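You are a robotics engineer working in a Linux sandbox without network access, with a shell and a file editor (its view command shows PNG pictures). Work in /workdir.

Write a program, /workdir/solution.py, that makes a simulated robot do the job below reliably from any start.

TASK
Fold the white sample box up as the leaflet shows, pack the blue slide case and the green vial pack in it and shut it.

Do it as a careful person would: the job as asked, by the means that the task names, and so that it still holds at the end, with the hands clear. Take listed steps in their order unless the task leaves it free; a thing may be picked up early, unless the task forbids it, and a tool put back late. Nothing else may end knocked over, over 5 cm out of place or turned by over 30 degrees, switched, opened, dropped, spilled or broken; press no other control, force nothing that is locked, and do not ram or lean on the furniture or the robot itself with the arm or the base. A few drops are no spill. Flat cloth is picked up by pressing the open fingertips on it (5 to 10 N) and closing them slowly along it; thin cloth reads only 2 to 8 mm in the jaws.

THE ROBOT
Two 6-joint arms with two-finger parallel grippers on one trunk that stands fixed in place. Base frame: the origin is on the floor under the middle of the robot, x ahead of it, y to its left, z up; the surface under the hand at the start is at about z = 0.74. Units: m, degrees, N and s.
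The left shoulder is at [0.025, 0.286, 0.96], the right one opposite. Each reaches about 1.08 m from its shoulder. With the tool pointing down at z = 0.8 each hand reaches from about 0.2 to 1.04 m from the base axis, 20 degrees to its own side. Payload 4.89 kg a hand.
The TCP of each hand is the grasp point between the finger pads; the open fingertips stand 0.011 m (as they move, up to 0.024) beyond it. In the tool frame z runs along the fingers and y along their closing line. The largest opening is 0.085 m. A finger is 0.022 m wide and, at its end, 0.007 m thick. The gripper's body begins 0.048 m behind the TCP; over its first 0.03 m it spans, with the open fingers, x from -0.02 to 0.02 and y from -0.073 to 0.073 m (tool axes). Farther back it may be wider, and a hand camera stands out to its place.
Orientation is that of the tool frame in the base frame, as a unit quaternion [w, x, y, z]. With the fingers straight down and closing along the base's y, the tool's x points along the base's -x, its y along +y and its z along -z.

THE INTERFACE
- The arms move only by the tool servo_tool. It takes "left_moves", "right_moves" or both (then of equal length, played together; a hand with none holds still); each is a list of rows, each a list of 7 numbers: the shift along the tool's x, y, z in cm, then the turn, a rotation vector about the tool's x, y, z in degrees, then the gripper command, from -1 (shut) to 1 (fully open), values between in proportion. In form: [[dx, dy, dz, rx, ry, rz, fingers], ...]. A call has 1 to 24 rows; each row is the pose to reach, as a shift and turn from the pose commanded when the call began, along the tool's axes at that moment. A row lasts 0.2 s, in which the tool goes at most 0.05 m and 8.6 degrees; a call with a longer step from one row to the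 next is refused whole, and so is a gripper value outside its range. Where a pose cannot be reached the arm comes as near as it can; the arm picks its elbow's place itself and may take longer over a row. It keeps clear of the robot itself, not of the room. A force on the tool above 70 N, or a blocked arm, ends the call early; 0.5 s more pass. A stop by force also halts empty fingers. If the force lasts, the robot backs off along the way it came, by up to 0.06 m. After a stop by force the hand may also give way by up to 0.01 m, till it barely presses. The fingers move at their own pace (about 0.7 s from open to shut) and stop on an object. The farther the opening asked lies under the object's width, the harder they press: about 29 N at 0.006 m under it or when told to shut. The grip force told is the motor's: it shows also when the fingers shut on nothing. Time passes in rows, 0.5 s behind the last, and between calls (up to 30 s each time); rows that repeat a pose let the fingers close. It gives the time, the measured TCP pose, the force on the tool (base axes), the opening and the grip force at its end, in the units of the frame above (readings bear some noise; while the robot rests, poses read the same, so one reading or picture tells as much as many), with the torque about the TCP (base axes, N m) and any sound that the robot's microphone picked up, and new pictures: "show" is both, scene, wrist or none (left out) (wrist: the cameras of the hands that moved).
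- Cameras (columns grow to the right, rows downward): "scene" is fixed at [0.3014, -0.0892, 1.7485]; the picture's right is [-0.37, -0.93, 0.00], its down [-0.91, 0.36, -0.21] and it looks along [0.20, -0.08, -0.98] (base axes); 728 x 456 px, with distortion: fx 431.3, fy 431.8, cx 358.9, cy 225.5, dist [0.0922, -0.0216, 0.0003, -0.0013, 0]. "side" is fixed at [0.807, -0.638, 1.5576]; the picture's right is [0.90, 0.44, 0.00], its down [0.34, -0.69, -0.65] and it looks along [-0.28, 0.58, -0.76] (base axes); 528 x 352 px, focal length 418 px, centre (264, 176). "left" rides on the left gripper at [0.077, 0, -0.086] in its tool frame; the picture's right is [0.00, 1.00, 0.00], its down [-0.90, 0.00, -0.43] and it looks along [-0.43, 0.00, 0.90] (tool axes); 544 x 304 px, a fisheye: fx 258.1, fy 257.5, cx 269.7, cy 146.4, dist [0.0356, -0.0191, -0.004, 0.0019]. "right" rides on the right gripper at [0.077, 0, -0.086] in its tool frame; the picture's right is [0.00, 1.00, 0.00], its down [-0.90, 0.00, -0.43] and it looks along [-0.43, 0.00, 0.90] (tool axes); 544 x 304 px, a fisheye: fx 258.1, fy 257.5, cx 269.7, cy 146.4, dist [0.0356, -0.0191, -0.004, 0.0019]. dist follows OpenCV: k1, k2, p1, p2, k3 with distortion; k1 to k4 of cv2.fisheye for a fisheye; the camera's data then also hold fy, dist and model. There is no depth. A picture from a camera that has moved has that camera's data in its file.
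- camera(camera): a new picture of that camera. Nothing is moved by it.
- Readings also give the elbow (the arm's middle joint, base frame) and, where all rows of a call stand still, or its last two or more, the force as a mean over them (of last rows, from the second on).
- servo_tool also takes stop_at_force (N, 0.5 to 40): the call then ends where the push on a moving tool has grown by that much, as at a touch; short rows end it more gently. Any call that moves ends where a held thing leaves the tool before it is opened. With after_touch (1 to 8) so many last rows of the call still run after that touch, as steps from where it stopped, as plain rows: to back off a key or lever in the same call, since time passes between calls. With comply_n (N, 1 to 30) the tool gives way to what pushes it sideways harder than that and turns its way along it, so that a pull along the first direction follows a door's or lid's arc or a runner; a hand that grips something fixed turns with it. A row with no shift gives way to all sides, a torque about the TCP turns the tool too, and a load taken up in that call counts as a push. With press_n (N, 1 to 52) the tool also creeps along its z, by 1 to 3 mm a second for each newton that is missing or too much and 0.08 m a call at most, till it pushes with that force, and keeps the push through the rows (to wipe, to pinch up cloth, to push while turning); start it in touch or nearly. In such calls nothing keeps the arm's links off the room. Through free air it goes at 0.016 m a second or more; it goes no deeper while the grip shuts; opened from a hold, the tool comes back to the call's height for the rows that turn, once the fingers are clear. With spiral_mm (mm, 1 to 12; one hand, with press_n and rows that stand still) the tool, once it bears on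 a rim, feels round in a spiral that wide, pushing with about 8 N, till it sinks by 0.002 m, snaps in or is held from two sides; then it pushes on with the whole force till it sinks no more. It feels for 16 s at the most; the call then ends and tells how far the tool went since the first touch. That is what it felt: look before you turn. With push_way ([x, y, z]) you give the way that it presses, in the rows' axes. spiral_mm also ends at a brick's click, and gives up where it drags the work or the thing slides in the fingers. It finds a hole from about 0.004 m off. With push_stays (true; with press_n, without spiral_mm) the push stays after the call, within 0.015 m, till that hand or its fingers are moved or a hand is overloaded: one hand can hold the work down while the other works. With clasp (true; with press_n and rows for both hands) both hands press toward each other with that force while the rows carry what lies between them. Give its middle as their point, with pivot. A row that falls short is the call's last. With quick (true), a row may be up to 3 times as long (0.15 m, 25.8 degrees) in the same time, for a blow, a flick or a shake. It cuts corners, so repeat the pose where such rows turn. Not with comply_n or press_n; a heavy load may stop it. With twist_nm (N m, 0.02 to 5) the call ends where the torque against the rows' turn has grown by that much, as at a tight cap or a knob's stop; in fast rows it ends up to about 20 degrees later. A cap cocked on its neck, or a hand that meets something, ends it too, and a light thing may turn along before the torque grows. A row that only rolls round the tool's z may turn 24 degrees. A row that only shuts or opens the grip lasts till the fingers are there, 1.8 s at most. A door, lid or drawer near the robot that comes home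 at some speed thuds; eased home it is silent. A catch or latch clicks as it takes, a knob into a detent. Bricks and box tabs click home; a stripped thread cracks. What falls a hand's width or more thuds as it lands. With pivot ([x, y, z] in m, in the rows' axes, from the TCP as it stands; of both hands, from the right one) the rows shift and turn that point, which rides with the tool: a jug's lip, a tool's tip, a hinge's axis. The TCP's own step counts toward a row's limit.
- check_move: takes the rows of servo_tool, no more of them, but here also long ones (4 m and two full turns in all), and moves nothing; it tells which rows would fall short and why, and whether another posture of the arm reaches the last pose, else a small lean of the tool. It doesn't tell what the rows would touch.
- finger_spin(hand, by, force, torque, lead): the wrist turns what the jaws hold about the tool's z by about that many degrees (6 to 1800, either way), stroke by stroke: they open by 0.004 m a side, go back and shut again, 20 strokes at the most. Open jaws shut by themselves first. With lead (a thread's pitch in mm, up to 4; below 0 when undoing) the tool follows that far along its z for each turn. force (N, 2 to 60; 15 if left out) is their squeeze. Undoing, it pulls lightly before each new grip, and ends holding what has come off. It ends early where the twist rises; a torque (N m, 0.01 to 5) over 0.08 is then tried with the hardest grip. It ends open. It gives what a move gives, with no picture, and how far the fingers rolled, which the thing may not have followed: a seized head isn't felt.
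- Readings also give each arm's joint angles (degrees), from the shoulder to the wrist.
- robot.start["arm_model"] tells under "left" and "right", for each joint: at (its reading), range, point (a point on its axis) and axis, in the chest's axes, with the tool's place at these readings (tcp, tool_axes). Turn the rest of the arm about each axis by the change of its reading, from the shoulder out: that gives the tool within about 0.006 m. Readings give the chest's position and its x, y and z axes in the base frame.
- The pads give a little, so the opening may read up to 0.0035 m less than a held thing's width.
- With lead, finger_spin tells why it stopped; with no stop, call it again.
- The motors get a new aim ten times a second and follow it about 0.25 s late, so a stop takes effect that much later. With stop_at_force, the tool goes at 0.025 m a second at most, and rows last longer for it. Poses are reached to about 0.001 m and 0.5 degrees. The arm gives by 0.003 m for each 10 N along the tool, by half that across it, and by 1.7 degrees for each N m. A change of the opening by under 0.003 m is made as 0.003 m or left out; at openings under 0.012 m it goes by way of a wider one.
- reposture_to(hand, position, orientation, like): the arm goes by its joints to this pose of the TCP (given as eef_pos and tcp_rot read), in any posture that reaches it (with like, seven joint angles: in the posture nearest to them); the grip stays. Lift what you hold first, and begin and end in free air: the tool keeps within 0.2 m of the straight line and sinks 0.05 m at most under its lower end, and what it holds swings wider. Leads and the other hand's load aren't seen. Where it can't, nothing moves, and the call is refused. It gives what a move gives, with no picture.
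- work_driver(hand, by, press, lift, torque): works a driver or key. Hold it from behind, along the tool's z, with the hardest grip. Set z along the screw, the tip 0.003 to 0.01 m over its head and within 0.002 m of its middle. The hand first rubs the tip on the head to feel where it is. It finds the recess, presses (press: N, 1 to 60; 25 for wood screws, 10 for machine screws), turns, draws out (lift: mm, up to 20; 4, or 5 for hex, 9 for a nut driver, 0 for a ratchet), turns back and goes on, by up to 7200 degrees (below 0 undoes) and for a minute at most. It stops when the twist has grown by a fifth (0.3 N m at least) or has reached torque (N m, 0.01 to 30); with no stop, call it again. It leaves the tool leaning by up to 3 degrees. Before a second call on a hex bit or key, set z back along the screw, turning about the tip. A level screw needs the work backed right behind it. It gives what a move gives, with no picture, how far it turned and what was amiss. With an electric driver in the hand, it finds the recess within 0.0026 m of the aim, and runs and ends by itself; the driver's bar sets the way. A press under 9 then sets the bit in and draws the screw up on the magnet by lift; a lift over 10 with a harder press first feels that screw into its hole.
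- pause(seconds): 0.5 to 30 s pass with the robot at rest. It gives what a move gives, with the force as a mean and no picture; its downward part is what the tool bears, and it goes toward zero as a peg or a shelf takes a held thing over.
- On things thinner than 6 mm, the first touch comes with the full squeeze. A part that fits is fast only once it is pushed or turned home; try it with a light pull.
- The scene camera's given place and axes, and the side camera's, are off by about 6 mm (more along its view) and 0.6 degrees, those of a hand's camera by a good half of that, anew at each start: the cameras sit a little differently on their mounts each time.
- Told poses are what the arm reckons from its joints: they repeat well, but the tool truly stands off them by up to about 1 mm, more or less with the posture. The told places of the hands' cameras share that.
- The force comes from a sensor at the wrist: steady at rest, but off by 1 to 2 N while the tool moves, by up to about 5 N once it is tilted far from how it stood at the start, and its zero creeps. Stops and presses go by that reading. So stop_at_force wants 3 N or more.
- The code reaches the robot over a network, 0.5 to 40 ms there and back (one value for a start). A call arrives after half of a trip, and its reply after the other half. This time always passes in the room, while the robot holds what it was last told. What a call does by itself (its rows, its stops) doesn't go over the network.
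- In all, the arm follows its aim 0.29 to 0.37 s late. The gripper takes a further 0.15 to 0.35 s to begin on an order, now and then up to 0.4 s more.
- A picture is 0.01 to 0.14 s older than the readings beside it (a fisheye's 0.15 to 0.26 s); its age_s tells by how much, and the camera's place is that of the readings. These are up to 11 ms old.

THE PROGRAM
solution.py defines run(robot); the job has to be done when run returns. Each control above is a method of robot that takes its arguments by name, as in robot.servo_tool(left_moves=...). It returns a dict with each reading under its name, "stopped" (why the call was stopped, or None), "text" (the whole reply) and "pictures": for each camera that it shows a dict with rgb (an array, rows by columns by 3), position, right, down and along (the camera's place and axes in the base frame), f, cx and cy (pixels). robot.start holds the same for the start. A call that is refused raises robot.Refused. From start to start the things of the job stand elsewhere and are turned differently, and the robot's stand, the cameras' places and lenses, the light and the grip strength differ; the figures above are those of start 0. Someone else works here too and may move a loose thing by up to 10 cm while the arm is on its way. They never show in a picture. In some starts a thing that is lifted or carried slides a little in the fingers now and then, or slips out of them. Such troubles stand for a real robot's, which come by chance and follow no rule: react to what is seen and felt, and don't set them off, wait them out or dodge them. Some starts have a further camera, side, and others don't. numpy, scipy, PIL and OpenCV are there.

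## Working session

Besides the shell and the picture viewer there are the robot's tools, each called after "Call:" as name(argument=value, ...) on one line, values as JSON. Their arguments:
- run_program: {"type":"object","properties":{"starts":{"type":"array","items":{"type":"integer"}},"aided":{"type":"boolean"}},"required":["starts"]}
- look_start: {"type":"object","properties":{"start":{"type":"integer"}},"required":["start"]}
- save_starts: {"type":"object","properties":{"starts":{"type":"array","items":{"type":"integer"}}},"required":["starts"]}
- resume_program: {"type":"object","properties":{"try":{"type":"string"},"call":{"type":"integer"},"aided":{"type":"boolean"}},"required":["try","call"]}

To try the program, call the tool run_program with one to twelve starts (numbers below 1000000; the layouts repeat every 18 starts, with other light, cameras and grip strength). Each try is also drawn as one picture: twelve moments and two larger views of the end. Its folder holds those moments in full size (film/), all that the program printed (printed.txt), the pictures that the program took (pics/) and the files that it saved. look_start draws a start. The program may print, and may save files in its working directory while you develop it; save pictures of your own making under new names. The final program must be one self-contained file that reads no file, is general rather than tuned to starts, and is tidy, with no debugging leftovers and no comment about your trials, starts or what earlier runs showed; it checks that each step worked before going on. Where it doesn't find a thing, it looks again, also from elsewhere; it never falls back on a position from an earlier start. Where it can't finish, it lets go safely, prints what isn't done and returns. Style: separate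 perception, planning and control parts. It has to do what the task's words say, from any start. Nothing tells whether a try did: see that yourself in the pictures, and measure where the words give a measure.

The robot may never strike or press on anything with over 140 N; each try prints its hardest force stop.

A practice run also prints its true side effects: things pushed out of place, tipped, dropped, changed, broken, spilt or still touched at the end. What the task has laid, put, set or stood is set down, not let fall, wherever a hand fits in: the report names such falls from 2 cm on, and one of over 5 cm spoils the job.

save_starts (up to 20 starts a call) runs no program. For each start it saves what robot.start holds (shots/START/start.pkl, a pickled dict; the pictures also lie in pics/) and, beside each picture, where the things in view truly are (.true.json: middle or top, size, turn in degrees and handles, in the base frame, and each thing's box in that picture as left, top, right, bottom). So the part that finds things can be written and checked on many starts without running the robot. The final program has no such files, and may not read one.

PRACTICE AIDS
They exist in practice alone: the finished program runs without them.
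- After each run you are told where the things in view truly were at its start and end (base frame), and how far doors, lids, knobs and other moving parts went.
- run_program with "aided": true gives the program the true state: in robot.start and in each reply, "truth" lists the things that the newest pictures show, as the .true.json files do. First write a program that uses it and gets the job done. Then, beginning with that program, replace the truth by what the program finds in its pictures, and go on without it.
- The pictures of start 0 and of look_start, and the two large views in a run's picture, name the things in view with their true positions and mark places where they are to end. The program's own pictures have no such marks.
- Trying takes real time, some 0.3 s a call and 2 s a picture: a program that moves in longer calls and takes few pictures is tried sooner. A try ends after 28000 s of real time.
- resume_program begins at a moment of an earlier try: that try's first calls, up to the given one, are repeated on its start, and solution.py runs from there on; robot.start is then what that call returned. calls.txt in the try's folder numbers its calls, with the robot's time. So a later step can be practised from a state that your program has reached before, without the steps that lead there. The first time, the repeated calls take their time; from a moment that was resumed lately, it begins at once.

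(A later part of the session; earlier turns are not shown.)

```bash
cd /workdir; cat -n src/e_job.py
```

```text
     1	
     2	# ----------------------------------------------------------------------------- the job
     3	
     4	ATTEMPTS = 4
     5	
     6	
     7	def both(panel, value):
     8	    return {f'{side} {panel}': value for side in SIDES}
     9	
    10	
    11	def sign_of(panel):
    12	    return SIDES[panel.split()[0]]
    13	
    14	
    15	class Job:
    16	    """The steps of the job. Each one looks first, so it can be begun again after a mishap."""
    17	
    18	    def __init__(self, robot):
    19	        self.hands, self.eyes = Hands(robot), Eyes(robot)
    20	        self.room = None
    21	        self.box = None
    22	        self.folds = dict.fromkeys(PANELS, 0.)
    23	        self.loose = ()
    24	        self.pinned = None
    25	        self.load = None
    26	        self.packing = False
    27	        self.packed = {}
    28	
    29	    def steps(self):
    30	        return [('make room for the blank', self.make_room),
    31	                ('fold the sides up', self.fold_sides),
    32	                ('fold the front ears in', self.fold_front_ears),
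    33	                ('raise the front wall', self.raise_front_wall),
    34	                ('roll the inner wall in and click its tabs home', self.lock_front_wall),
    35	                ('fold the back ears in', self.fold_back_ears),
    36	                ('raise the back wall and the lid', self.raise_lid),
    37	                ("fold the lid's wings and flap in", self.fold_wings_and_flap),
    38	                ('pack the slide case and the vial pack', self.pack),
    39	                ('shut the lid', self.shut_lid)]
    40	
    41	    def is_flat(self):
    42	        return max(self.folds.values()) < 20
    43	
    44	    def let_go(self):
    45	        self.pinned = None
    46	        if self.load:
    47	            self.put_back(*self.load)
    48	        for hand in [*SIDES] * 2:    # one arm may be in the other's way at first
    49	            with suppress(Failed):
    50	                self.hands.back_out(hand)
    51	                self.step_aside(hand)
    52	
    53	    # Looking
    54	
    55	    def step_aside(self, *hands):
    56	        """Takes the hands up and out of the scene camera's way."""
    57	        paths = {}
    58	        for hand in hands or SIDES:
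    59	            point, axes, opening = self.hands.pose(hand)
    60	            above = np.array([point[0], point[1], max(point[2], TABLE + 200)])
    61	            paths[hand] = [(above, axes, opening), (np.array([400, 520 * SIDES[hand], TABLE + 250]), tool(180), 0.)]
    62	        self.hands.go_both(paths)
    63	
    64	    def shot_from(self, hand, *poses):
    65	        self.hands.go(hand, *poses, rest=2)
    66	        return self.eyes.take(hand)
    67	
    68	    def shot_of_box(self, hand, u, z):
    69	        return self.shot_from(hand, viewpoint(self.box, u, z))
    70	
    71	    def overview(self):
    72	        """Shots of the whole table: first from the scene camera, then from the hands."""
    73	        self.step_aside()
    74	        yield self.eyes.take('scene')
    75	        for hand, side in SIDES.items():
    76	            shots = [self.shot_from(hand, (np.array([x, side * y, TABLE + 320]), tool(180), 0.)) for x, y in ((400, 330), (540, 330), (500, 60))]
    77	            self.step_aside(hand)
    78	            yield from shots
    79	
    80	    def search(self, name, find, shots=()):
    81	        """What find(shot) first gives, in the shots at hand or in new ones."""
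    82	        for shot in chain(shots, self.overview()):
    83	            if found := find(shot):
    84	                return found
    85	        raise Failed(f'the {name} was not found')
    86	
    87	    def survey(self, wanted):
    88	        """Finds the box and the wanted items; returns the items' frames. Once folded, the box looks alike from all sides."""
    89	        shots = [next(self.overview())]
    90	        yaws = range(-180, 180, 5) if self.is_flat() else self.box.yaw + np.arange(-40, 41, 5)
    91	        self.box = self.search('box', partial(self.eyes.search_box, folds=self.folds, loose=self.loose, yaws=yaws), shots).frame
    92	        return {item: self.search(item.name, partial(self.eyes.find_item, item), shots) for item in wanted}
    93	
    94	    def look(self, view, loose=(), expected=()):
    95	        """Finds the box anew, and the angles of its loose creases: with a hand's camera, or else from above."""
    96	        self.loose, folds = tuple(loose), {**self.folds, **dict(expected)}
    97	        shot = self.shot_of_box(*view)
    98	        fit = self.eyes.find_box(shot, self.box, folds, self.loose)
    99	        if fit is None:
   100	            self.unpin()
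   101	            shot = next(self.overview())
   102	            fit = self.eyes.find_box(shot, self.box, folds, self.loose)
   103	        if fit is None or not fit.frame.is_near(self.box, 20, 8):
   104	            raise Failed('the box is not where it was')
   105	        self.box, self.folds = fit.frame, fit.folds
   106	        return shot
   107	
   108	    def calibrate(self):
   109	        """Measures the flat blank, the cameras' errors and the free room."""
   110	        for _ in range(ATTEMPTS):
   111	            self.survey(())
   112	            shots = [self.eyes.take('scene')]
   113	            above = self.box.world((40, 0, 200))
   114	            for hand in SIDES:
   115	                shots += [self.shot_from(hand, (above, tool(180 + turn * SIDES[hand]), 0.)) for turn in (90, 0, -90)]
   116	                self.step_aside(hand)
   117	            if self.eyes.calibrate(shots, self.box):
   118	                items = self.survey(ITEMS)
   119	                self.room = Room(*self.eyes.free_depth(self.eyes.take('scene'), self.box), self.box, items)
   120	                return
   121	        raise Failed('the blank was not recognised from near by')
   122	
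   123	    # Making room
   124	
   125	    def make_room(self):
   126	        """Moves the items out of the way and, while it is flat, brings the blank to its place."""
   127	        if self.room is None:
   128	            self.calibrate()
   129	        for _ in range(10):
   130	            items = self.survey(() if self.packing else ITEMS)
   131	            must_slide = self.is_flat() and not self.room.is_in_place(self.box)
   132	            path = self.room.path(self.box) if must_slide else [self.box]
   133	            areas = self.room.needed_areas(path)
   134	            in_the_way = [item for item, frame in items.items() if clearance(item, frame, areas) < 8]
   135	            if in_the_way:
   136	                self.park(in_the_way[0], items, areas)
   137	            elif must_slide:
   138	                self.slide_blank(path)
   139	            else:
   140	                return
   141	        raise Failed('no room could be made round the box')
   142	
   143	    def park(self, item, items, areas):
   144	        hand, spot = nearer_hand(items[item]), self.room.parking_place(item, items, areas)
   145	        frame = self.pick(hand, item, items[item])
   146	        self.carry(hand, [frame.origin, spot.origin], LOW)
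   147	        self.set_down(hand, item, spot, LOW)
   148	
   149	    def slide_blank(self, path):
   150	        """Slides the blank over the table between both hands' open fingertips."""
   151	        hands = self.hands
   152	        left_side, camera, path = clamp_stroke(path)
   153	
   154	        def poses(frames, gap, z):
   155	            return {hand: [frame.pose((0, left_side * side * (130 + FINGER_HALF + gap), z), tool(camera), WIDE) for frame in frames]
   156	                    for hand, side in SIDES.items()}
   157	
   158	        hands.go_both(poses(path[:1], 10, 130))
   159	        hands.go_both(poses(path[:1], 10, 8))
   160	        hands.go_both(poses(path[:1], 10, .8), 2.5)
   161	        hands.go_both(poses(path[:1], -.7, .8), 2.5)
   162	        hands.go_both(poses(path, -.7, .8))
   163	        hands.go_both(poses(path[-1:], 6, .8), 4.)
   164	        hands.go_both(poses(path[-1:], 6, 80))
   165	
   166	    # Carrying
   167	
   168	    def pick(self, hand, item, frame):
   169	        """Grips the item across its width, looking again till it is seen to lie still. Returns where it lay."""
   170	        hands, opening = self.hands, item.width + 26
   171	
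   172	        def pose(z):
   173	            return frame.pose((0, 0, z), tool(wrist_heading(frame.yaw) - frame.yaw), opening)
   174	
   175	        hands.go(hand, pose(200))
   176	        for _ in range(ATTEMPTS):
   177	            expected, frame = frame, self.eyes.find_item(item, self.shot_from(hand, pose(75)), frame)
   178	            if frame is None:
   179	                break
   180	            if frame.is_near(expected, 10, 8, 180):
   181	                hands.go(hand, pose(RIM + 8))
   182	                if hands.feel(hand, pose(GRIP_HEIGHT + finger_reach(item.width) - finger_reach(opening)), 6, 4.):
   183	                    break
   184	                hands.grip(hand, item.width - 7)
   185	                if abs(hands.width(hand) - item.width + 1) > 4:
   186	                    break
   187	                self.load = hand, item, frame
   188	                return frame
   189	        raise Failed(f'the {item.name} was not gripped')
   190	
   191	    def carry(self, hand, places, height, camera=None):
   192	        """Takes the held item over the places with its underside at that height."""
   193	        _, axes, opening = self.hands.pose(hand)
   194	        poses = [(np.array([x, y, TABLE + height + GRIP_HEIGHT]), axes, opening) for x, y, _ in places]
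   195	        turn = [] if camera is None else [(poses[-1][0], tool(camera), opening)]
   196	        self.hands.go(hand, *poses, *turn)
   197	
   198	    def set_down(self, hand, item, target, height):
   199	        """Takes the held item to the target at that height and sets it down, however it has shifted in the fingers."""
   200	        hands = self.hands
   201	        point, axes, opening = hands.pose(hand)
   202	        held = self.eyes.find_item(item, self.eyes.take(hand), Frame(*point[:2], 0, point[2] - GRIP_HEIGHT), held=True)
   203	        shift = np.clip((held.origin - point) @ axes[:, 0], -35, 35) if held else 0.
   204	        place = target.origin - axes[:, 0] * shift
   205	        self.carry(hand, [point, place], height)
   206	        if not hands.feel(hand, (place + UP * (GRIP_HEIGHT + 8), axes, opening), 8, 5.):
   207	            hands.feel(hand, (place, axes, opening), 8)
   208	        if hands.tip(hand)[2] > target.z + item.height + 4:
   209	            raise Failed(f'the {item.name} met something on its way down')
   210	        self.load = None
   211	        hands.grip(hand, item.width + 6)
   212	        hands.lift(hand, 80)
   213	
   214	    def put_back(self, hand, item, frame):
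   215	        """Sets an item that is still in the fingers down where it was taken from."""
   216	        self.load = None
   217	        if self.hands.width(hand) > item.width - 5:
   218	            self.carry(hand, [self.hands.tip(hand), *way_into_box(self.box, frame)[::-1], frame.origin], OVER_WALL)
   219	            self.set_down(hand, item, frame, LOW)
   220	
   221	    # Folding
   222	
   223	    def is_pinned(self, pin):
   224	        return self.pinned == pin and self.hands.force(pin[0])[2] > pin[-1] / 2
   225	
   226	    def pin(self, pin):
   227	        """Holds the box down with one hand's shut fingers."""
   228	        hand, u, toward, lean, newtons = pin
   229	        hands, axes = self.hands, tool(toward, lean)
   230	        self.unpin()
   231	        touch = CARD + FINGER_HALF * cos_sin(lean)[1]
   232	        hands.go(hand, *[self.box.pose((u, 0, z), axes) for z in (90, touch + 12, touch + 4)])
   233	        hands.feel(hand, self.box.pose((u, 0, touch - 4), axes), 4)
   234	        hands.press(hand, newtons)
   235	        self.pinned = pin
   236	
   237	    def unpin(self):
   238	        if self.pinned:
   239	            self.hands.lift(self.pinned[0], 85)
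   240	        self.pinned = None
   241	
   242	    def fold_till(self, least, fold, pin, view, also_loose=()):
   243	        """Folds the panels one by one till a look shows each of them at its least angle.
   244	
   245	        fold(panel) returns the angle at which the panel should come to rest.
   246	        """
   247	        if self.pinned not in (None, pin):
   248	            self.pin(pin)
   249	        for _ in range(2 * len(least) + 2):
   250	            self.look(view, [*also_loose, *least])
   251	            short = [panel for panel, angle in least.items() if self.folds[panel] < angle]
   252	            if not short:
   253	                return
   254	            if self.is_pinned(pin):
   255	                self.folds[short[0]] = fold(short[0])
   256	            else:
   257	                self.pin(pin)
   258	        raise Failed(f'the {short[0]} did not stay folded')
   259	
   260	    def pry(self, hand, crease, angles, push=13.):
   261	        """Lifts a panel by pushing on its edge, if that lies on the table, so that a finger will fit under it."""
   262	        hands, length = self.hands, crease.length
   263	        hands.go(hand, *[crease.at(length + 7, z) for z in (70, 12, 4)])
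   264	        hands.tare(hand)
   265	        for _ in range(3):
   266	            hands.feel(hand, crease.at(length + 7, -4), 3, .8)
   267	            floor = crease.place_of(hands.tip(hand))[1] - .3
   268	            if floor < 1.2:
   269	                break
   270	        r = length + 1
   271	        for _ in range(7):
   272	            hands.go(hand, crease.at(r, floor), step=3., rest=1)
   273	            force = crease.along(hands.force(hand), 0)
   274	            if force > push - 2.5:
   275	                break
   276	            r -= np.clip((push - force) * .33, .7, 3.5)
   277	        else:
   278	            return
   279	        error = crease.place_of(hands.tip(hand))[0] - length
   280	        crease.point, r = crease.point + crease.out * error, r - error
   281	        for last, angle in zip((0, *angles), angles):
   282	            hands.go(hand, crease.behind((last + angle) / 2, r, -floor), crease.behind(angle, r, -floor))
   283	            force = crease.along(hands.force(hand), angle)
   284	            if force < 2:
   285	                break
   286	            r -= np.clip((push - force) * .3, -2, 2.5)
   287	
   288	    def fold_panel(self, hand, crease, start, over, lean=0.):
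   289	        """Folds a panel past its angle and holds it there, since the card springs back. A lean gets the fingers under it."""
   290	        hands, length = self.hands, crease.length
   291	        leans = {angle: np.interp(angle, [0, 80], [lean, 0]) for angle in range(start, 90, 8)}
   292	        up = [crease.behind(angle, length - 2 - tilt / 7, 9, tilt) for angle, tilt in leans.items()]
   293	        down = [crease.behind(angle, length - 11) for angle in np.linspace(90, over, (over - 90) // 8 + 2)]
   294	        hands.go(hand, *up, *down, rest=1)
   295	        hands.wait(5)
   296	        hands.go(hand, *down[::-1], crease.at(.7 * length, length - 11), crease.at(.7 * length, 75))
   297	        return over * REST_SHARE
   298	
   299	    def fold_ear(self, hand, end, side, over):
   300	        hands = self.hands
   301	        hands.go(hand, ear_pose(self.box, end, side, 0, 75, 14), ear_pose(self.box, end, side, 0, gap=14))
   302	        arc = [ear_pose(self.box, end, side, angle) for angle in np.linspace(0, over, 16)]
   303	        hands.go(hand, *arc)
   304	        hands.wait(4)
   305	        hands.go(hand, *arc[:5:-1], ear_pose(self.box, end, side, 60, 75))
   306	        return over * REST_SHARE
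   307	
   308	    def fold_sides(self):
   309	        def fold(panel):
   310	            side = sign_of(panel)
   311	            crease = Crease(self.box, (-10, side * SIDE_V), side * 90, 48.6, -90)
   312	            self.pry('left', crease, (3, 10, 19, 29, 39, 48))
   313	            self.hands.go('left', crease.behind(36, 50.6), crease.at(54.6, 29), crease.at(54.6, 2.5))
   314	            return self.fold_panel('left', crease, 14, 136)
   315	
   316	        self.fold_till(both('side', 65), fold, PIN_FROM_BACK, VIEW_OF_FRONT)
   317	
   318	    def fold_front_ears(self):
   319	        self.fold_till(both('front ear', 60), lambda panel: self.fold_ear('left', -1, sign_of(panel), 160),
   320	                       PIN_FROM_BACK, VIEW_OF_FRONT, both('side', 0))
   321	
   322	    def raise_front_wall(self):
   323	        hands = self.hands
   324	
   325	        def fold(_):
   326	            hands.go('left', self.box.pose((-190, 0, 110), tool(180)))
   327	            crease = Crease(self.box, (-122, 0), 180, 51, 180)
   328	            if self.folds['front wall'] < 12:
   329	                self.pry('left', crease, (3, 10, 19, 28, 37, 46))
   330	                hands.wait(2)
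   331	                hands.go('left', crease.behind(42, 53))
   332	            hands.go('left', crease.at(59, 30), crease.at(63, 12, 30))
   333	            crease = Crease(self.box, (FRONT_U, 0), 180, 101.2, 180)
   334	            hands.go('left', *[crease.behind(angle, np.interp(angle, [10, 30, 60, 90], [97, 93, 88, 85]),
   335	                                             np.interp(angle, [10, 30, 90], [6, 8, 0]), np.interp(angle, [30, 90], [30, 10]))
   336	                               for angle in (10, 20, 30, 42, 54, 66, 78, 90)], step=8.)
   337	            hands.wait(2)
   338	            hands.go('left', crease.at(30, 80), crease.at(95, 75), crease.at(110, 130))
   339	            self.folds.update({'wall top': 7, 'inner wall': 11})
   340	            return 40
   341	
   342	        self.fold_till({'front wall': 28}, fold, PIN_FROM_BACK, VIEW_OF_FRONT, both('side', 0))
   343	
   344	    def lock_front_wall(self):
   345	        locked = {**both('side', 89.7), 'front wall': 89.5, 'wall top': 90, 'inner wall': 90}
   346	        self.unpin()
   347	        for _ in range(3):
   348	            clicked = self.hands.clicks >= 2
   349	            self.look(VIEW_OF_FRONT, ['front wall', *both('side', 0)], locked if clicked else ())
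   350	            if clicked and self.folds['front wall'] > 80:
   351	                self.folds.update(locked)
   352	                return
   353	            self.roll_inner_wall()
   354	            self.seat_tabs()
   355	        raise Failed('the tabs did not click home')
   356	
   357	    def roll_inner_wall(self):
   358	        """The right hand holds a side upright while the left one turns the inner wall in and pinches it to the front wall.
   359	
   360	        The inner finger rises as it closes, so that it does not drag the tabs onto the floor.
   361	        """
   362	        hands, box, axes = self.hands, self.box, tool(0, 30)
   363	        hands.go('right', box.pose((20, -88, 75), axes, 50), rest=2)
   364	        hands.go('right', box.pose((20, -88, 16), axes, 50))
   365	        hands.go_on('right', *[box.pose((20, v, 16), axes, opening) for v, opening in ((-85, 30), (-81.4, 12), (-81.4, 0))], step=1.5, rest=1)
   366	        hands.press('right', 15)
   367	        approach = [((-215, 120), (-182, 155)), ((-215, 50), (-182, 85)), ((-205, 22), (-172, 57)), ((-153, 27), (-120, 62)),
   368	                    ((-115, 42), (-82, 77)), ((-88, 46), (-55, 82))]
   369	        roll = [((-77, 42), (-43, 77)), ((-76, 30), (-39, 66)), ((-75, 22), (-38, 56)), ((-75, 19), (-39, 47)),
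   370	                ((-74.5, 17), (-40, 36)), ((-74, 17), (-42, 24)), ((-76, 16), (-45, 12)), ((-75, 16), (-53, 14)), ((-74, 16), (-60, 16))]
   371	        hands.go('left', *[straddle(box, *tips, -30) for tips in approach])
   372	        hands.go_on('left', *[straddle(box, *tips, -30) for tips in roll], step=4., turn=3.)
   373	        hands.go_on('left', box.pose((-68.5, -30, 17), tool(-90)), rest=4)
   374	        self.folds.update({'front wall': 50, 'wall top': 40, 'inner wall': 60})
   375	        hands.grip('right', 30)
   376	        hands.lift('right', 75)
   377	
   378	    def seat_tabs(self):
   379	        """Presses on the top of the pinched wall and eases the pinch, so that the tabs slip into their slots."""
   380	        hands, box, axes = self.hands, self.box, tool(0, 20, 45)
   381	        hands.go('right', box.pose((-20, 60, 90), axes), box.pose((-70, 60, 75), axes), box.pose((-70, 60, 62), axes))
   382	        hands.feel('right', box.pose((-70, 60, 48), axes), 4)
   383	        hands.press('right', 45)
   384	        hands.grip('left', 16)
   385	        hands.lift('right', 50)
   386	        hands.go('right', box.pose((60, 60, 120), tool(-90)), box.pose((150, 0, 170), tool(-90)))
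   387	        hands.grip('left', 30 if hands.clicks >= 2 else WIDE)
   388	        hands.lift('left', 100)
   389	
   390	    def fold_back_ears(self):
   391	        self.fold_till(both('back ear', 60), lambda panel: self.fold_ear('right', 1, sign_of(panel), 166),
   392	                       PIN_FROM_FRONT, VIEW_OF_BACK)
   393	
   394	    def raise_lid(self):
   395	        """The right hand gets a finger under the lid's far end, pinches it, draws the lid taut and swings it upright."""
   396	        hands = self.hands
   397	
   398	        def fold(_):
   399	            box, slope = self.box, self.folds['back wall'] - 4
   400	            if slope < 6:
   401	                crease, slope = Crease(box, (LID_U, 0), 0, 173, 0), 0
   402	                hands.go('right', box.pose((297, 0, 190), tool(0)))
   403	                self.pry('right', crease, (.8, 2.5, 5, 9, 14, 20, 26, 33), 10)
   404	                hands.wait(2)
   405	                hands.go('right', crease.behind(27, 178), crease.at(200, 110))
   406	            hands.go('right', scoop(box, 45, 90), scoop(box, slope, 35), scoop(box, slope))
   407	            hands.go_on('right', *[scoop(box, angle) for angle in np.linspace(slope, 40, 6)], step=12.)
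   408	            hands.go_on('right', fork(box.folded(BACK_U, 40), 264, 14), step=12., rest=2)
   409	            hands.grip('right', 0)
   410	            arc = [fork(box.folded(BACK_U, angle), 270, 0) for angle in range(40, 97, 4)]
   411	            hands.go('right', *arc, rest=1)
   412	            hands.wait(4)
   413	            hands.go('right', *arc[:1:-1])
   414	            self.release_lid(box.folded(BACK_U, 48))
   415	            return 45
   416	
   417	        self.fold_till({'back wall': 35}, fold, PIN_FROM_FRONT, VIEW_OF_BACK)
   418	
   419	    def pinch_lid(self, lid, u):
   420	        self.hands.go('right', fork(lid, 335, 70), fork(lid, u + finger_reach(0) - finger_reach(70), 70))
   421	        self.hands.grip('right', 0)
   422	
   423	    def release_lid(self, lid):
   424	        self.hands.grip('right', 40)
   425	        self.hands.go_on('right', fork(lid, 335, 40))
   426	
   427	    def fold_wings_and_flap(self):
   428	        least = {**both('wing', 70), 'flap': 30}
   429	
   430	        def fold(panel):
   431	            lid = self.box.folded(BACK_U, self.folds['back wall'])
   432	            if panel == 'flap':
   433	                return self.fold_flap(lid)
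   434	            self.fold_wings(lid, [wing for wing in both('wing', 0) if self.folds[wing] < least[wing]])
   435	            return self.folds[panel]
   436	
   437	        self.fold_till(least, fold, PIN_FROM_FRONT, VIEW_OF_BACK)
   438	        self.unpin()
   439	
   440	    def fold_wings(self, lid, wings):
   441	        """The right hand holds the lid by its far end while the left one folds the wings."""
   442	        hands = self.hands
   443	        self.pinch_lid(lid, 232)
   444	        self.unpin()
   445	        hands.go('left', lid.pose((208, 0, 110), tool(-90)))
   446	        for wing in wings:
   447	            crease = Crease(lid, (208, sign_of(wing) * WING_V), sign_of(wing) * 90, 40, -90)
   448	            hands.go('left', crease.at(55, 75, 20), crease.at(55, -15, 35))
   449	            self.folds[wing] = self.fold_panel('left', crease, -10, 158, 35)
   450	        hands.go('left', self.box.pose((-40, 0, 170), tool(-90, 35, 180)), self.box.pose((-40, 0, 170), tool(180, 35)))
   451	        self.release_lid(lid)
   452	
   453	    def fold_flap(self, lid):
   454	        """The right hand pinches the flap and turns it about its crease."""
   455	        hands = self.hands
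   456	        self.pinch_lid(lid, 258)
   457	        arc = [fork(lid.folded(FLAP_U, angle), 258, 0) for angle in range(0, 97, 8)]
   458	        hands.go('right', *arc, rest=1)
   459	        hands.wait(2)
   460	        hands.go('right', *arc[:7:-1])
   461	        hands.grip('right', 25)
   462	        hands.lift('right', 60)
   463	        return 50
   464	
   465	    # Packing and shutting
   466	
   467	    def look_into_tray(self):
   468	        shot = self.look(VIEW_OF_TRAY, ['back wall'])
   469	        for item in ITEMS:
   470	            if (outline := self.eyes.find_in_tray(item, shot, self.box)) is not None:
   471	                self.packed[item] = outline
   472	
   473	    def put_in(self, item, target):
   474	        box, frame = self.box, self.search(item.name, partial(self.eyes.find_item, item))
   475	        hand = nearer_hand(frame)
   476	        frame = self.pick(hand, item, frame)
   477	        camera = min((90, 270), key=lambda side: abs(side - wrist_heading(frame.yaw)))
   478	        self.carry(hand, [frame.origin, *way_into_box(box, frame)], LOW, camera + wrapped(box.yaw - camera, 180))
   479	        self.set_down(hand, item, target, OVER_WALL)
   480	        if hand != VIEW_OF_TRAY[0]:
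   481	            self.step_aside(hand)
   482	
   483	    def pack(self):
   484	        self.packing = True
   485	        self.look_into_tray()
   486	        for item in ITEMS:
   487	            if item not in self.packed:
   488	                self.put_in(item, packing_place(item, self.box, self.packed))
   489	                self.look_into_tray()
   490	            if item not in self.packed:
   491	                raise Failed(f'the {item.name} does not lie in the box')
   492	
   493	    def shut_lid(self):
   494	        for _ in range(3):
   495	            self.look(VIEW_OF_TRAY, ['back wall', 'lid'])
   496	            self.tuck_lid_in()
   497	            shot = self.shot_of_box(*VIEW_OF_TOP)
   498	            self.step_aside()
   499	            if self.eyes.lid_is_flush(shot, self.box):
   500	                return
   501	        raise Failed('the lid did not stay shut')
   502	
   503	    def tuck_lid_in(self):
   504	        """The right hand brings the back wall up and the lid down; the left one backs the box and guides the flap in."""
   505	        hands, box = self.hands, self.box
   506	        front = Crease(box, (-73.3, 0), 180, 0, 180)
   507	        hands.go('left', front.at(20, 110, 45, WIDE), front.at(12, 46, 45, WIDE), front.at(0, 46, 45, WIDE))
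   508	        hands.go('right', box.pose((330, 0, 200), tool(-90)), straddle(box, (320, 70), (283, 120)))
   509	        hands.go_on('right', *[straddle(box, *tips) for tips in (((215, 45), (178, 95)), ((185, 40), (150, 90)), ((150, 48), (115, 98)))], step=15.)
   510	        for slope, lower in ((90, (105, 53)), (70, (85, 48)), (55, (76, 42)), (44, (74.5, 37)), (34, (74.5, 33)), (24, (74.5, 30))):
   511	            hands.go_on('right', straddle(box, lower, on_lid(box, slope)), step=8., turn=5.)
   512	        hands.go('left', front.at(22, 50, 30), front.at(28, 72))
   513	        hands.go('left', *[front.at(r, z) for r, z in ((15, 72), (9, 63), (3, 56), (-5, 56), (-13.5, 56))], step=4.)
   514	        for slope in (17, 10):
   515	            hands.go_on('right', straddle(box, (74.5, 25), on_lid(box, slope)), step=2., turn=2.)
   516	        hands.go('left', front.at(10, 58), front.at(10, 100), front.at(-45, 100), front.at(-45, 75))
   517	        hands.feel('left', front.at(-45, 50.5), 12, 3.)
   518	        hands.wait(3)
   519	        hands.go_on('right', straddle(box, (95, 35), (30, 85)), straddle(box, (150, 80), (85, 130)))
   520	        hands.lift('left', 60)
   521	        self.step_aside('left')
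   522	
   523	
   524	def attempt(job, step, refused):
   525	    """Does a step; after a mishap it lets go, looks round and begins the step again. Returns the last trouble, or None."""
   526	    trouble = None
   527	    for _ in range(ATTEMPTS):
   528	        try:
   529	            if trouble:
   530	                job.let_go()
   531	                job.make_room()
   532	            step()
   533	            return None
   534	        except (Failed, refused) as error:
   535	            trouble = error
   536	    return trouble
   537	
   538	
   539	def run(robot):
   540	    job = Job(robot)
   541	    steps = job.steps()
   542	    for index, (_, step) in enumerate(steps):
   543	        trouble = attempt(job, step, robot.Refused)
   544	        if trouble:
   545	            with suppress(Failed, robot.Refused):
   546	                job.let_go()
   547	            print(f'Stopped: {trouble}. Not done:', '; '.join(name for name, _ in steps[index:]))
   548	            return
   549	    print('The box is folded, packed and shut.')
```

```bash
cd /workdir; cat -n src/a_geometry.py; cat -n src/d_control.py
```

```text
     1	"""Folds the white sample box, packs the slide case and the vial pack in it and shuts it.
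     2	
     3	Lengths are in mm, angles in degrees, forces in N. In the box's own frame u points from the
     4	middle of the base toward the lid, v to the left of that and z up from the table.
     5	"""
     6	from contextlib import suppress
     7	from dataclasses import dataclass
     8	from functools import partial
     9	from itertools import chain
    10	
    11	import cv2
    12	import numpy as np
    13	from scipy.optimize import least_squares
    14	from scipy.spatial.transform import Rotation
    15	
    16	# ----------------------------------------------------------------------------- geometry
    17	
    18	UP = np.array([0., 0., 1.])
    19	TABLE = 740.
    20	CARD = 3.
    21	RIM = 50.    # the height of the tray's walls
    22	REST_SHARE = .57    # of the angle that a crease was held at
    23	FRONT_U, BACK_U, LID_U, FLAP_U = -71.8, 71.6, 119.5, 252.6    # the creases across the blank
    24	SIDE_V, WING_V = 81.4, 77.1    # and those along it
    25	SIDES = {'left': 1, 'right': -1}
    26	
    27	
    28	class Failed(Exception):
    29	    """A step did not work."""
    30	
    31	
    32	def cos_sin(angle):
    33	    return np.array([np.cos(np.radians(angle)), np.sin(np.radians(angle))])
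    34	
    35	
    36	def heading(angle):
    37	    return np.array([*cos_sin(angle), 0.])
    38	
    39	
    40	def turned(axis, angle):
    41	    return cv2.Rodrigues(np.radians(np.asarray(axis, float) * angle))[0]
    42	
    43	
    44	def wrapped(angle, period=360):
    45	    return (angle + period / 2) % period - period / 2
    46	
    47	
    48	@dataclass
    49	class Frame:
    50	    """Where a thing lies: its middle, its direction, the height of its underside and its slope."""
    51	    x: float
    52	    y: float
    53	    yaw: float
    54	    z: float = TABLE
    55	    slope: float = 0.
    56	
    57	    @property
    58	    def origin(self):
    59	        return np.array([self.x, self.y, self.z])
    60	
    61	    @property
    62	    def axes(self):
    63	        return turned(UP, self.yaw) @ turned((0, -1, 0), self.slope)
    64	
    65	    def world(self, points):
    66	        return self.origin + np.asarray(points, float) @ self.axes.T
    67	
    68	    def local(self, points):
    69	        return (np.asarray(points, float) - self.origin) @ self.axes
    70	
    71	    def pose(self, point, axes, opening=0.):
    72	        return self.world(point), self.axes @ axes, opening
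    73	
    74	    def moved(self, u, v, turn=0., rise=0.):
    75	        x, y, z = self.world((u, v, rise))
    76	        return Frame(x, y, self.yaw + turn, z)
    77	
    78	    def folded(self, u, angle):
    79	        """The frame in which what lies beyond the crease at u keeps its coordinates when it is folded up."""
    80	        crease, slope = (u, 0, CARD / 2), self.slope + angle
    81	        x, y, z = self.world(crease) - Frame(0, 0, self.yaw, 0, slope).world(crease)
    82	        return Frame(x, y, self.yaw, z, slope)
    83	
    84	    def is_near(self, other, distance, turn, period=360):
    85	        gap = np.hypot(self.x - other.x, self.y - other.y)
    86	        return gap < distance and abs(wrapped(self.yaw - other.yaw, period)) < turn
    87	
    88	
    89	def prism(outline, height):
    90	    """The lower and the upper ring of corners of a flat convex solid."""
    91	    return np.array([[(*corner, z) for corner in outline] for z in (0., height)])
    92	
    93	
    94	def strip(near, near_half, far, far_half):
    95	    return [(near, -near_half), (far, -far_half), (far, far_half), (near, near_half)]
    96	
    97	
    98	def blank_panels():
    99	    """The die cut: for each panel its parent, a point of its crease, its way out and its outline."""
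   100	    panels = {
   101	        'base': (None, (0, 0), 0, strip(FRONT_U, SIDE_V, BACK_U, SIDE_V)),
   102	        'front wall': ('base', (FRONT_U, 0), 180, strip(FRONT_U, 82.5, -119.8, 82.5)),
   103	        'wall top': ('front wall', (-119.8, 0), 180, strip(-119.8, 79, -126.3, 79)),
   104	        'inner wall': ('wall top', (-126.3, 0), 180, strip(-126.3, 78.5, -173, 76)),
   105	        'back wall': ('base', (BACK_U, 0), 0, strip(BACK_U, 80, LID_U, 80)),
   106	        'lid': ('back wall', (LID_U, 0), 0, strip(LID_U, WING_V, FLAP_U, WING_V)),
   107	        'flap': ('lid', (FLAP_U, 0), 0, strip(FLAP_U, 70.5, 292.5, 60.5)),
   108	    }
   109	    left_half = {
   110	        'side': ('base', (0, SIDE_V), 90, [(-68.3, SIDE_V), (68.1, SIDE_V), (68.1, 130), (-68.3, 130)]),
   111	        'front ear': ('side', (-68.3, 0), 180, [(-68.3, 84), (-68.3, 128.3), (-108, 128.3), (-128, 118), (-128, 84)]),
   112	        'back ear': ('side', (68.1, 0), 0, [(68.1, 84), (68.1, 128.3), (104, 128.3), (124, 117.5), (124, 84)]),
   113	        'wing': ('lid', (0, WING_V), 90, [(126, WING_V), (133, 92), (150, 105), (171, 117), (231, 117), (246, WING_V)]),
   114	        'tab': ('inner wall', (-173, 0), 180, [(-173, 28), (-173, 62), (-175.8, 62), (-175.8, 28)]),
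   115	    }
   116	    for side, sign in SIDES.items():
   117	        for name, (parent, (u, v), out, outline) in left_half.items():
   118	            parent = f'{side} {parent}' if parent in left_half else parent
   119	            panels[f'{side} {name}'] = (parent, (u, sign * v), sign * out, [(a, sign * b) for a, b in outline])
   120	    return panels
   121	
   122	
   123	PANELS = blank_panels()
   124	BLANK_MIDDLE = (58, 0, 0)
   125	
   126	
   127	def box_solids(folds):
   128	    """The panels in the box's frame, with the creases at the given angles."""
   129	    solids, places = {}, {None: (np.eye(3), np.zeros(3))}
   130	    for name, (parent, crease, out, outline) in PANELS.items():
   131	        axes, shift = places[parent]
   132	        crease, fold = np.array([*crease, CARD / 2]), turned(heading(out - 90), folds.get(name, 0))
   133	        axes, shift = places[name] = axes @ fold, shift + axes @ (crease - fold @ crease)
   134	        solids[name] = shift + prism(outline, CARD) @ axes.T
   135	    return solids
   136	
   137	
   138	def corners_of(solids):
   139	    return np.vstack([corners.reshape(-1, 3) for corners in solids.values()])
   140	
   141	
   142	def footprint(solids, frame):
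   143	    """The corners of the solids, seen from above."""
   144	    return frame.world(corners_of(solids))[:, :2]
   145	
   146	
   147	@dataclass(frozen=True)
   148	class Item:
   149	    name: str
   150	    colour: str
   151	    length: float
   152	    width: float
   153	    height: float
   154	    packed_v: float
   155	
   156	    @property
   157	    def solids(self):
   158	        outline = strip(-self.length / 2, self.width / 2, self.length / 2, self.width / 2)
   159	        return {self.name: prism(outline, self.height)}
   160	
   161	
   162	ITEMS = (Item('blue slide case', 'blue', 89, 39, 18, -34), Item('green vial pack', 'green', 100, 50, 18, 26))
   163	
     1	
     2	# ----------------------------------------------------------------------------- control
     3	
     4	FINGER_HALF = 11.
     5	WIDE = 85.
     6	
     7	
     8	class Slipped(Failed):
     9	    """What a hand carried has left it."""
    10	
    11	
    12	def finger_reach(opening):
    13	    """How far the fingertips stand beyond the tool's centre point."""
    14	    return np.sqrt(57.15 ** 2 - (opening / 2 - 5.5) ** 2) - 33.2
    15	
    16	
    17	class Hands:
    18	    """Moves the arms. A pose is (point between the fingertips, tool axes, opening)."""
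    19	
    20	    def __init__(self, robot):
    21	        self.robot, self.reading = robot, robot.start
    22	        self.aim = {hand: self.tcp(hand) for hand in SIDES}
    23	        self.opening = {hand: min(WIDE, self.width(hand)) for hand in SIDES}
    24	        self.zero = {hand: np.zeros(3) for hand in SIDES}
    25	        self.adrift = set()
    26	        self.clicks = 0
    27	
    28	    def tcp(self, hand):
    29	        w, x, y, z = self.reading[f'{hand}_tcp_rot']
    30	        return np.array(self.reading[f'{hand}_eef_pos']) * 1000, Rotation.from_quat([x, y, z, w]).as_matrix()
    31	
    32	    def tip(self, hand):
    33	        point, axes = self.tcp(hand)
    34	        return point + axes[:, 2] * finger_reach(self.opening[hand])
    35	
    36	    def pose(self, hand):
    37	        point, axes = self.aim[hand]
    38	        return point + axes[:, 2] * finger_reach(self.opening[hand]), axes, self.opening[hand]
    39	
    40	    def width(self, hand):
    41	        return self.reading[f'{hand}_width'] * 1000
    42	
    43	    def force(self, hand):
    44	        return np.array(self.reading[f'{hand}_contact_force']) - self.zero[hand]
    45	
    46	    def tare(self, hand):
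    47	        self.zero[hand] = self.zero[hand] + self.force(hand)
    48	
    49	    def note(self, reading):
    50	        self.reading = reading
    51	        self.clicks += reading['text'].partition('heard')[2].count('click')
    52	
    53	    def wait(self, seconds):
    54	        self.note(self.robot.pause(seconds=seconds))
    55	
    56	    def between(self, hand, poses, step, turn):
    57	        """The poses, with more between them so that none is farther than a step from the last."""
    58	        path = [self.pose(hand)]
    59	        for point, axes, opening in poses:
    60	            legs = [(point, axes)]
    61	            first, last = (np.degrees(np.arctan2(a[1, 0], a[0, 0])) % 360 for a in (path[-1][1], axes))
    62	            if abs(last - first) > 120:
    63	                legs.insert(0, ((path[-1][0] + point) / 2, tool((first + last) / 2)))
    64	            for end, end_axes in legs:
    65	                start, start_axes, _ = path[-1]
    66	                spin = Rotation.from_matrix(start_axes.T @ end_axes).as_rotvec(degrees=True)
    67	                count = int(np.ceil(max(np.linalg.norm(end - start) / step, np.linalg.norm(spin) / turn, .01) - 1e-6))
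    68	                path += [(start + (end - start) * k / count, start_axes @ turned(spin, k / count), opening)
    69	                         for k in range(1, count + 1)]
    70	        return path[1:]
    71	
    72	    def rows(self, hand, path):
    73	        start, start_axes = self.aim[hand]
    74	        rows = []
    75	        for point, axes, opening in path:
    76	            point = point - axes[:, 2] * finger_reach(opening)
    77	            spin = Rotation.from_matrix(start_axes.T @ axes).as_rotvec(degrees=True)
    78	            rows.append([float(value) for value in (*(point - start) @ start_axes / 10, *spin, 2 * opening / WIDE - 1)])
    79	            self.aim[hand], self.opening[hand] = (point, axes), opening
    80	        return rows
    81	
    82	    def play(self, paths, **options):
    83	        """Runs the paths together. Returns why they were stopped, or None."""
    84	        count = max(map(len, paths.values()))
    85	        for first in range(0, count, 24):
    86	            moves = {f'{hand}_moves': self.rows(hand, (path + path[-1:] * count)[first:min(first + 24, count)])
    87	                     for hand, path in paths.items()}
    88	            self.note(self.robot.servo_tool(**moves, **options))
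    89	            stopped = self.reading['stopped']
    90	            for hand in paths:
    91	                gap = np.linalg.norm(self.tcp(hand)[0] - self.aim[hand][0])
    92	                if gap > 22 and not (stopped or options or hand in self.adrift):
    93	                    stopped = f'the {hand} hand fell short'
    94	                if stopped or 'press_n' in options or gap > 22:
    95	                    self.aim[hand] = self.tcp(hand)
    96	                    self.adrift.add(hand)
    97	                elif np.linalg.norm(self.force(hand)) < 2.5 and (hand in self.adrift or gap > 2):
    98	                    self.aim[hand] = self.tcp(hand)
    99	                    self.adrift.discard(hand)
   100	            if stopped:
   101	                return stopped
   102	        return None
   103	
   104	    def go(self, hand, *poses, step=35., turn=8., rest=0, **options):
   105	        path = self.between(hand, poses, step, turn)
   106	        stopped = self.play({hand: path + path[-1:] * rest}, **options)
   107	        if stopped:
   108	            raise (Slipped if 'held thing' in stopped else Failed)(stopped)
   109	
   110	    def go_on(self, hand, *poses, **options):
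   111	        """Like go, for open fingers between which card comes and goes."""
   112	        for pose in poses:
   113	            for _ in range(4):
   114	                try:
   115	                    self.go(hand, pose, **options)
   116	                    break
   117	                except Slipped:
   118	                    continue
   119	
   120	    def go_both(self, poses, step=35., **options):
   121	        stopped = self.play({hand: self.between(hand, path, step, 8.) for hand, path in poses.items()}, **options)
   122	        if stopped:
   123	            raise Failed(stopped)
   124	
   125	    def feel(self, hand, pose, newtons, step=1.2):
   126	        """Goes slowly toward the pose; tells whether something was met."""
   127	        return bool(self.play({hand: self.between(hand, [pose], step, 8.)}, stop_at_force=newtons))
   128	
   129	    def lift(self, hand, rise):
   130	        """Goes straight up into free air, from a press too."""
   131	        point, axes, opening = self.pose(hand)
   132	        self.go_on(hand, (point + UP * rise, axes, opening), rest=1)
   133	        self.aim[hand] = self.tcp(hand)
   134	        self.adrift.discard(hand)
   135	
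   136	    def back_out(self, hand):
   137	        """Lets go of what the fingers pinch, and draws them back the way they point."""
   138	        self.aim[hand] = self.tcp(hand)
   139	        if self.opening[hand] < max(self.width(hand) - 2, 1):
   140	            self.grip(hand, min(self.width(hand) + 12, WIDE))
   141	        point, axes, opening = self.pose(hand)
   142	        self.go_on(hand, (point - axes[:, 2] * np.clip(TABLE + 235 - point[2], 1, 100), axes, opening))
   143	        self.lift(hand, 10)
   144	
   145	    def grip(self, hand, opening):
   146	        """Changes the opening while the wrist stays where it is."""
   147	        point, axes = self.aim[hand]
   148	        self.go_on(hand, (point + axes[:, 2] * finger_reach(opening), axes, opening), rest=3)
   149	
   150	    def press(self, hand, newtons, *poses, stays=True, **options):
   151	        """Presses straight down, on the spot or all along the poses."""
   152	        way = [float(value) for value in -UP @ self.aim[hand][1]]
   153	        self.go(hand, *poses or [self.pose(hand)], rest=0 if poses else 4,
   154	                press_n=newtons, push_way=way, push_stays=stays, **options)
   155	
```

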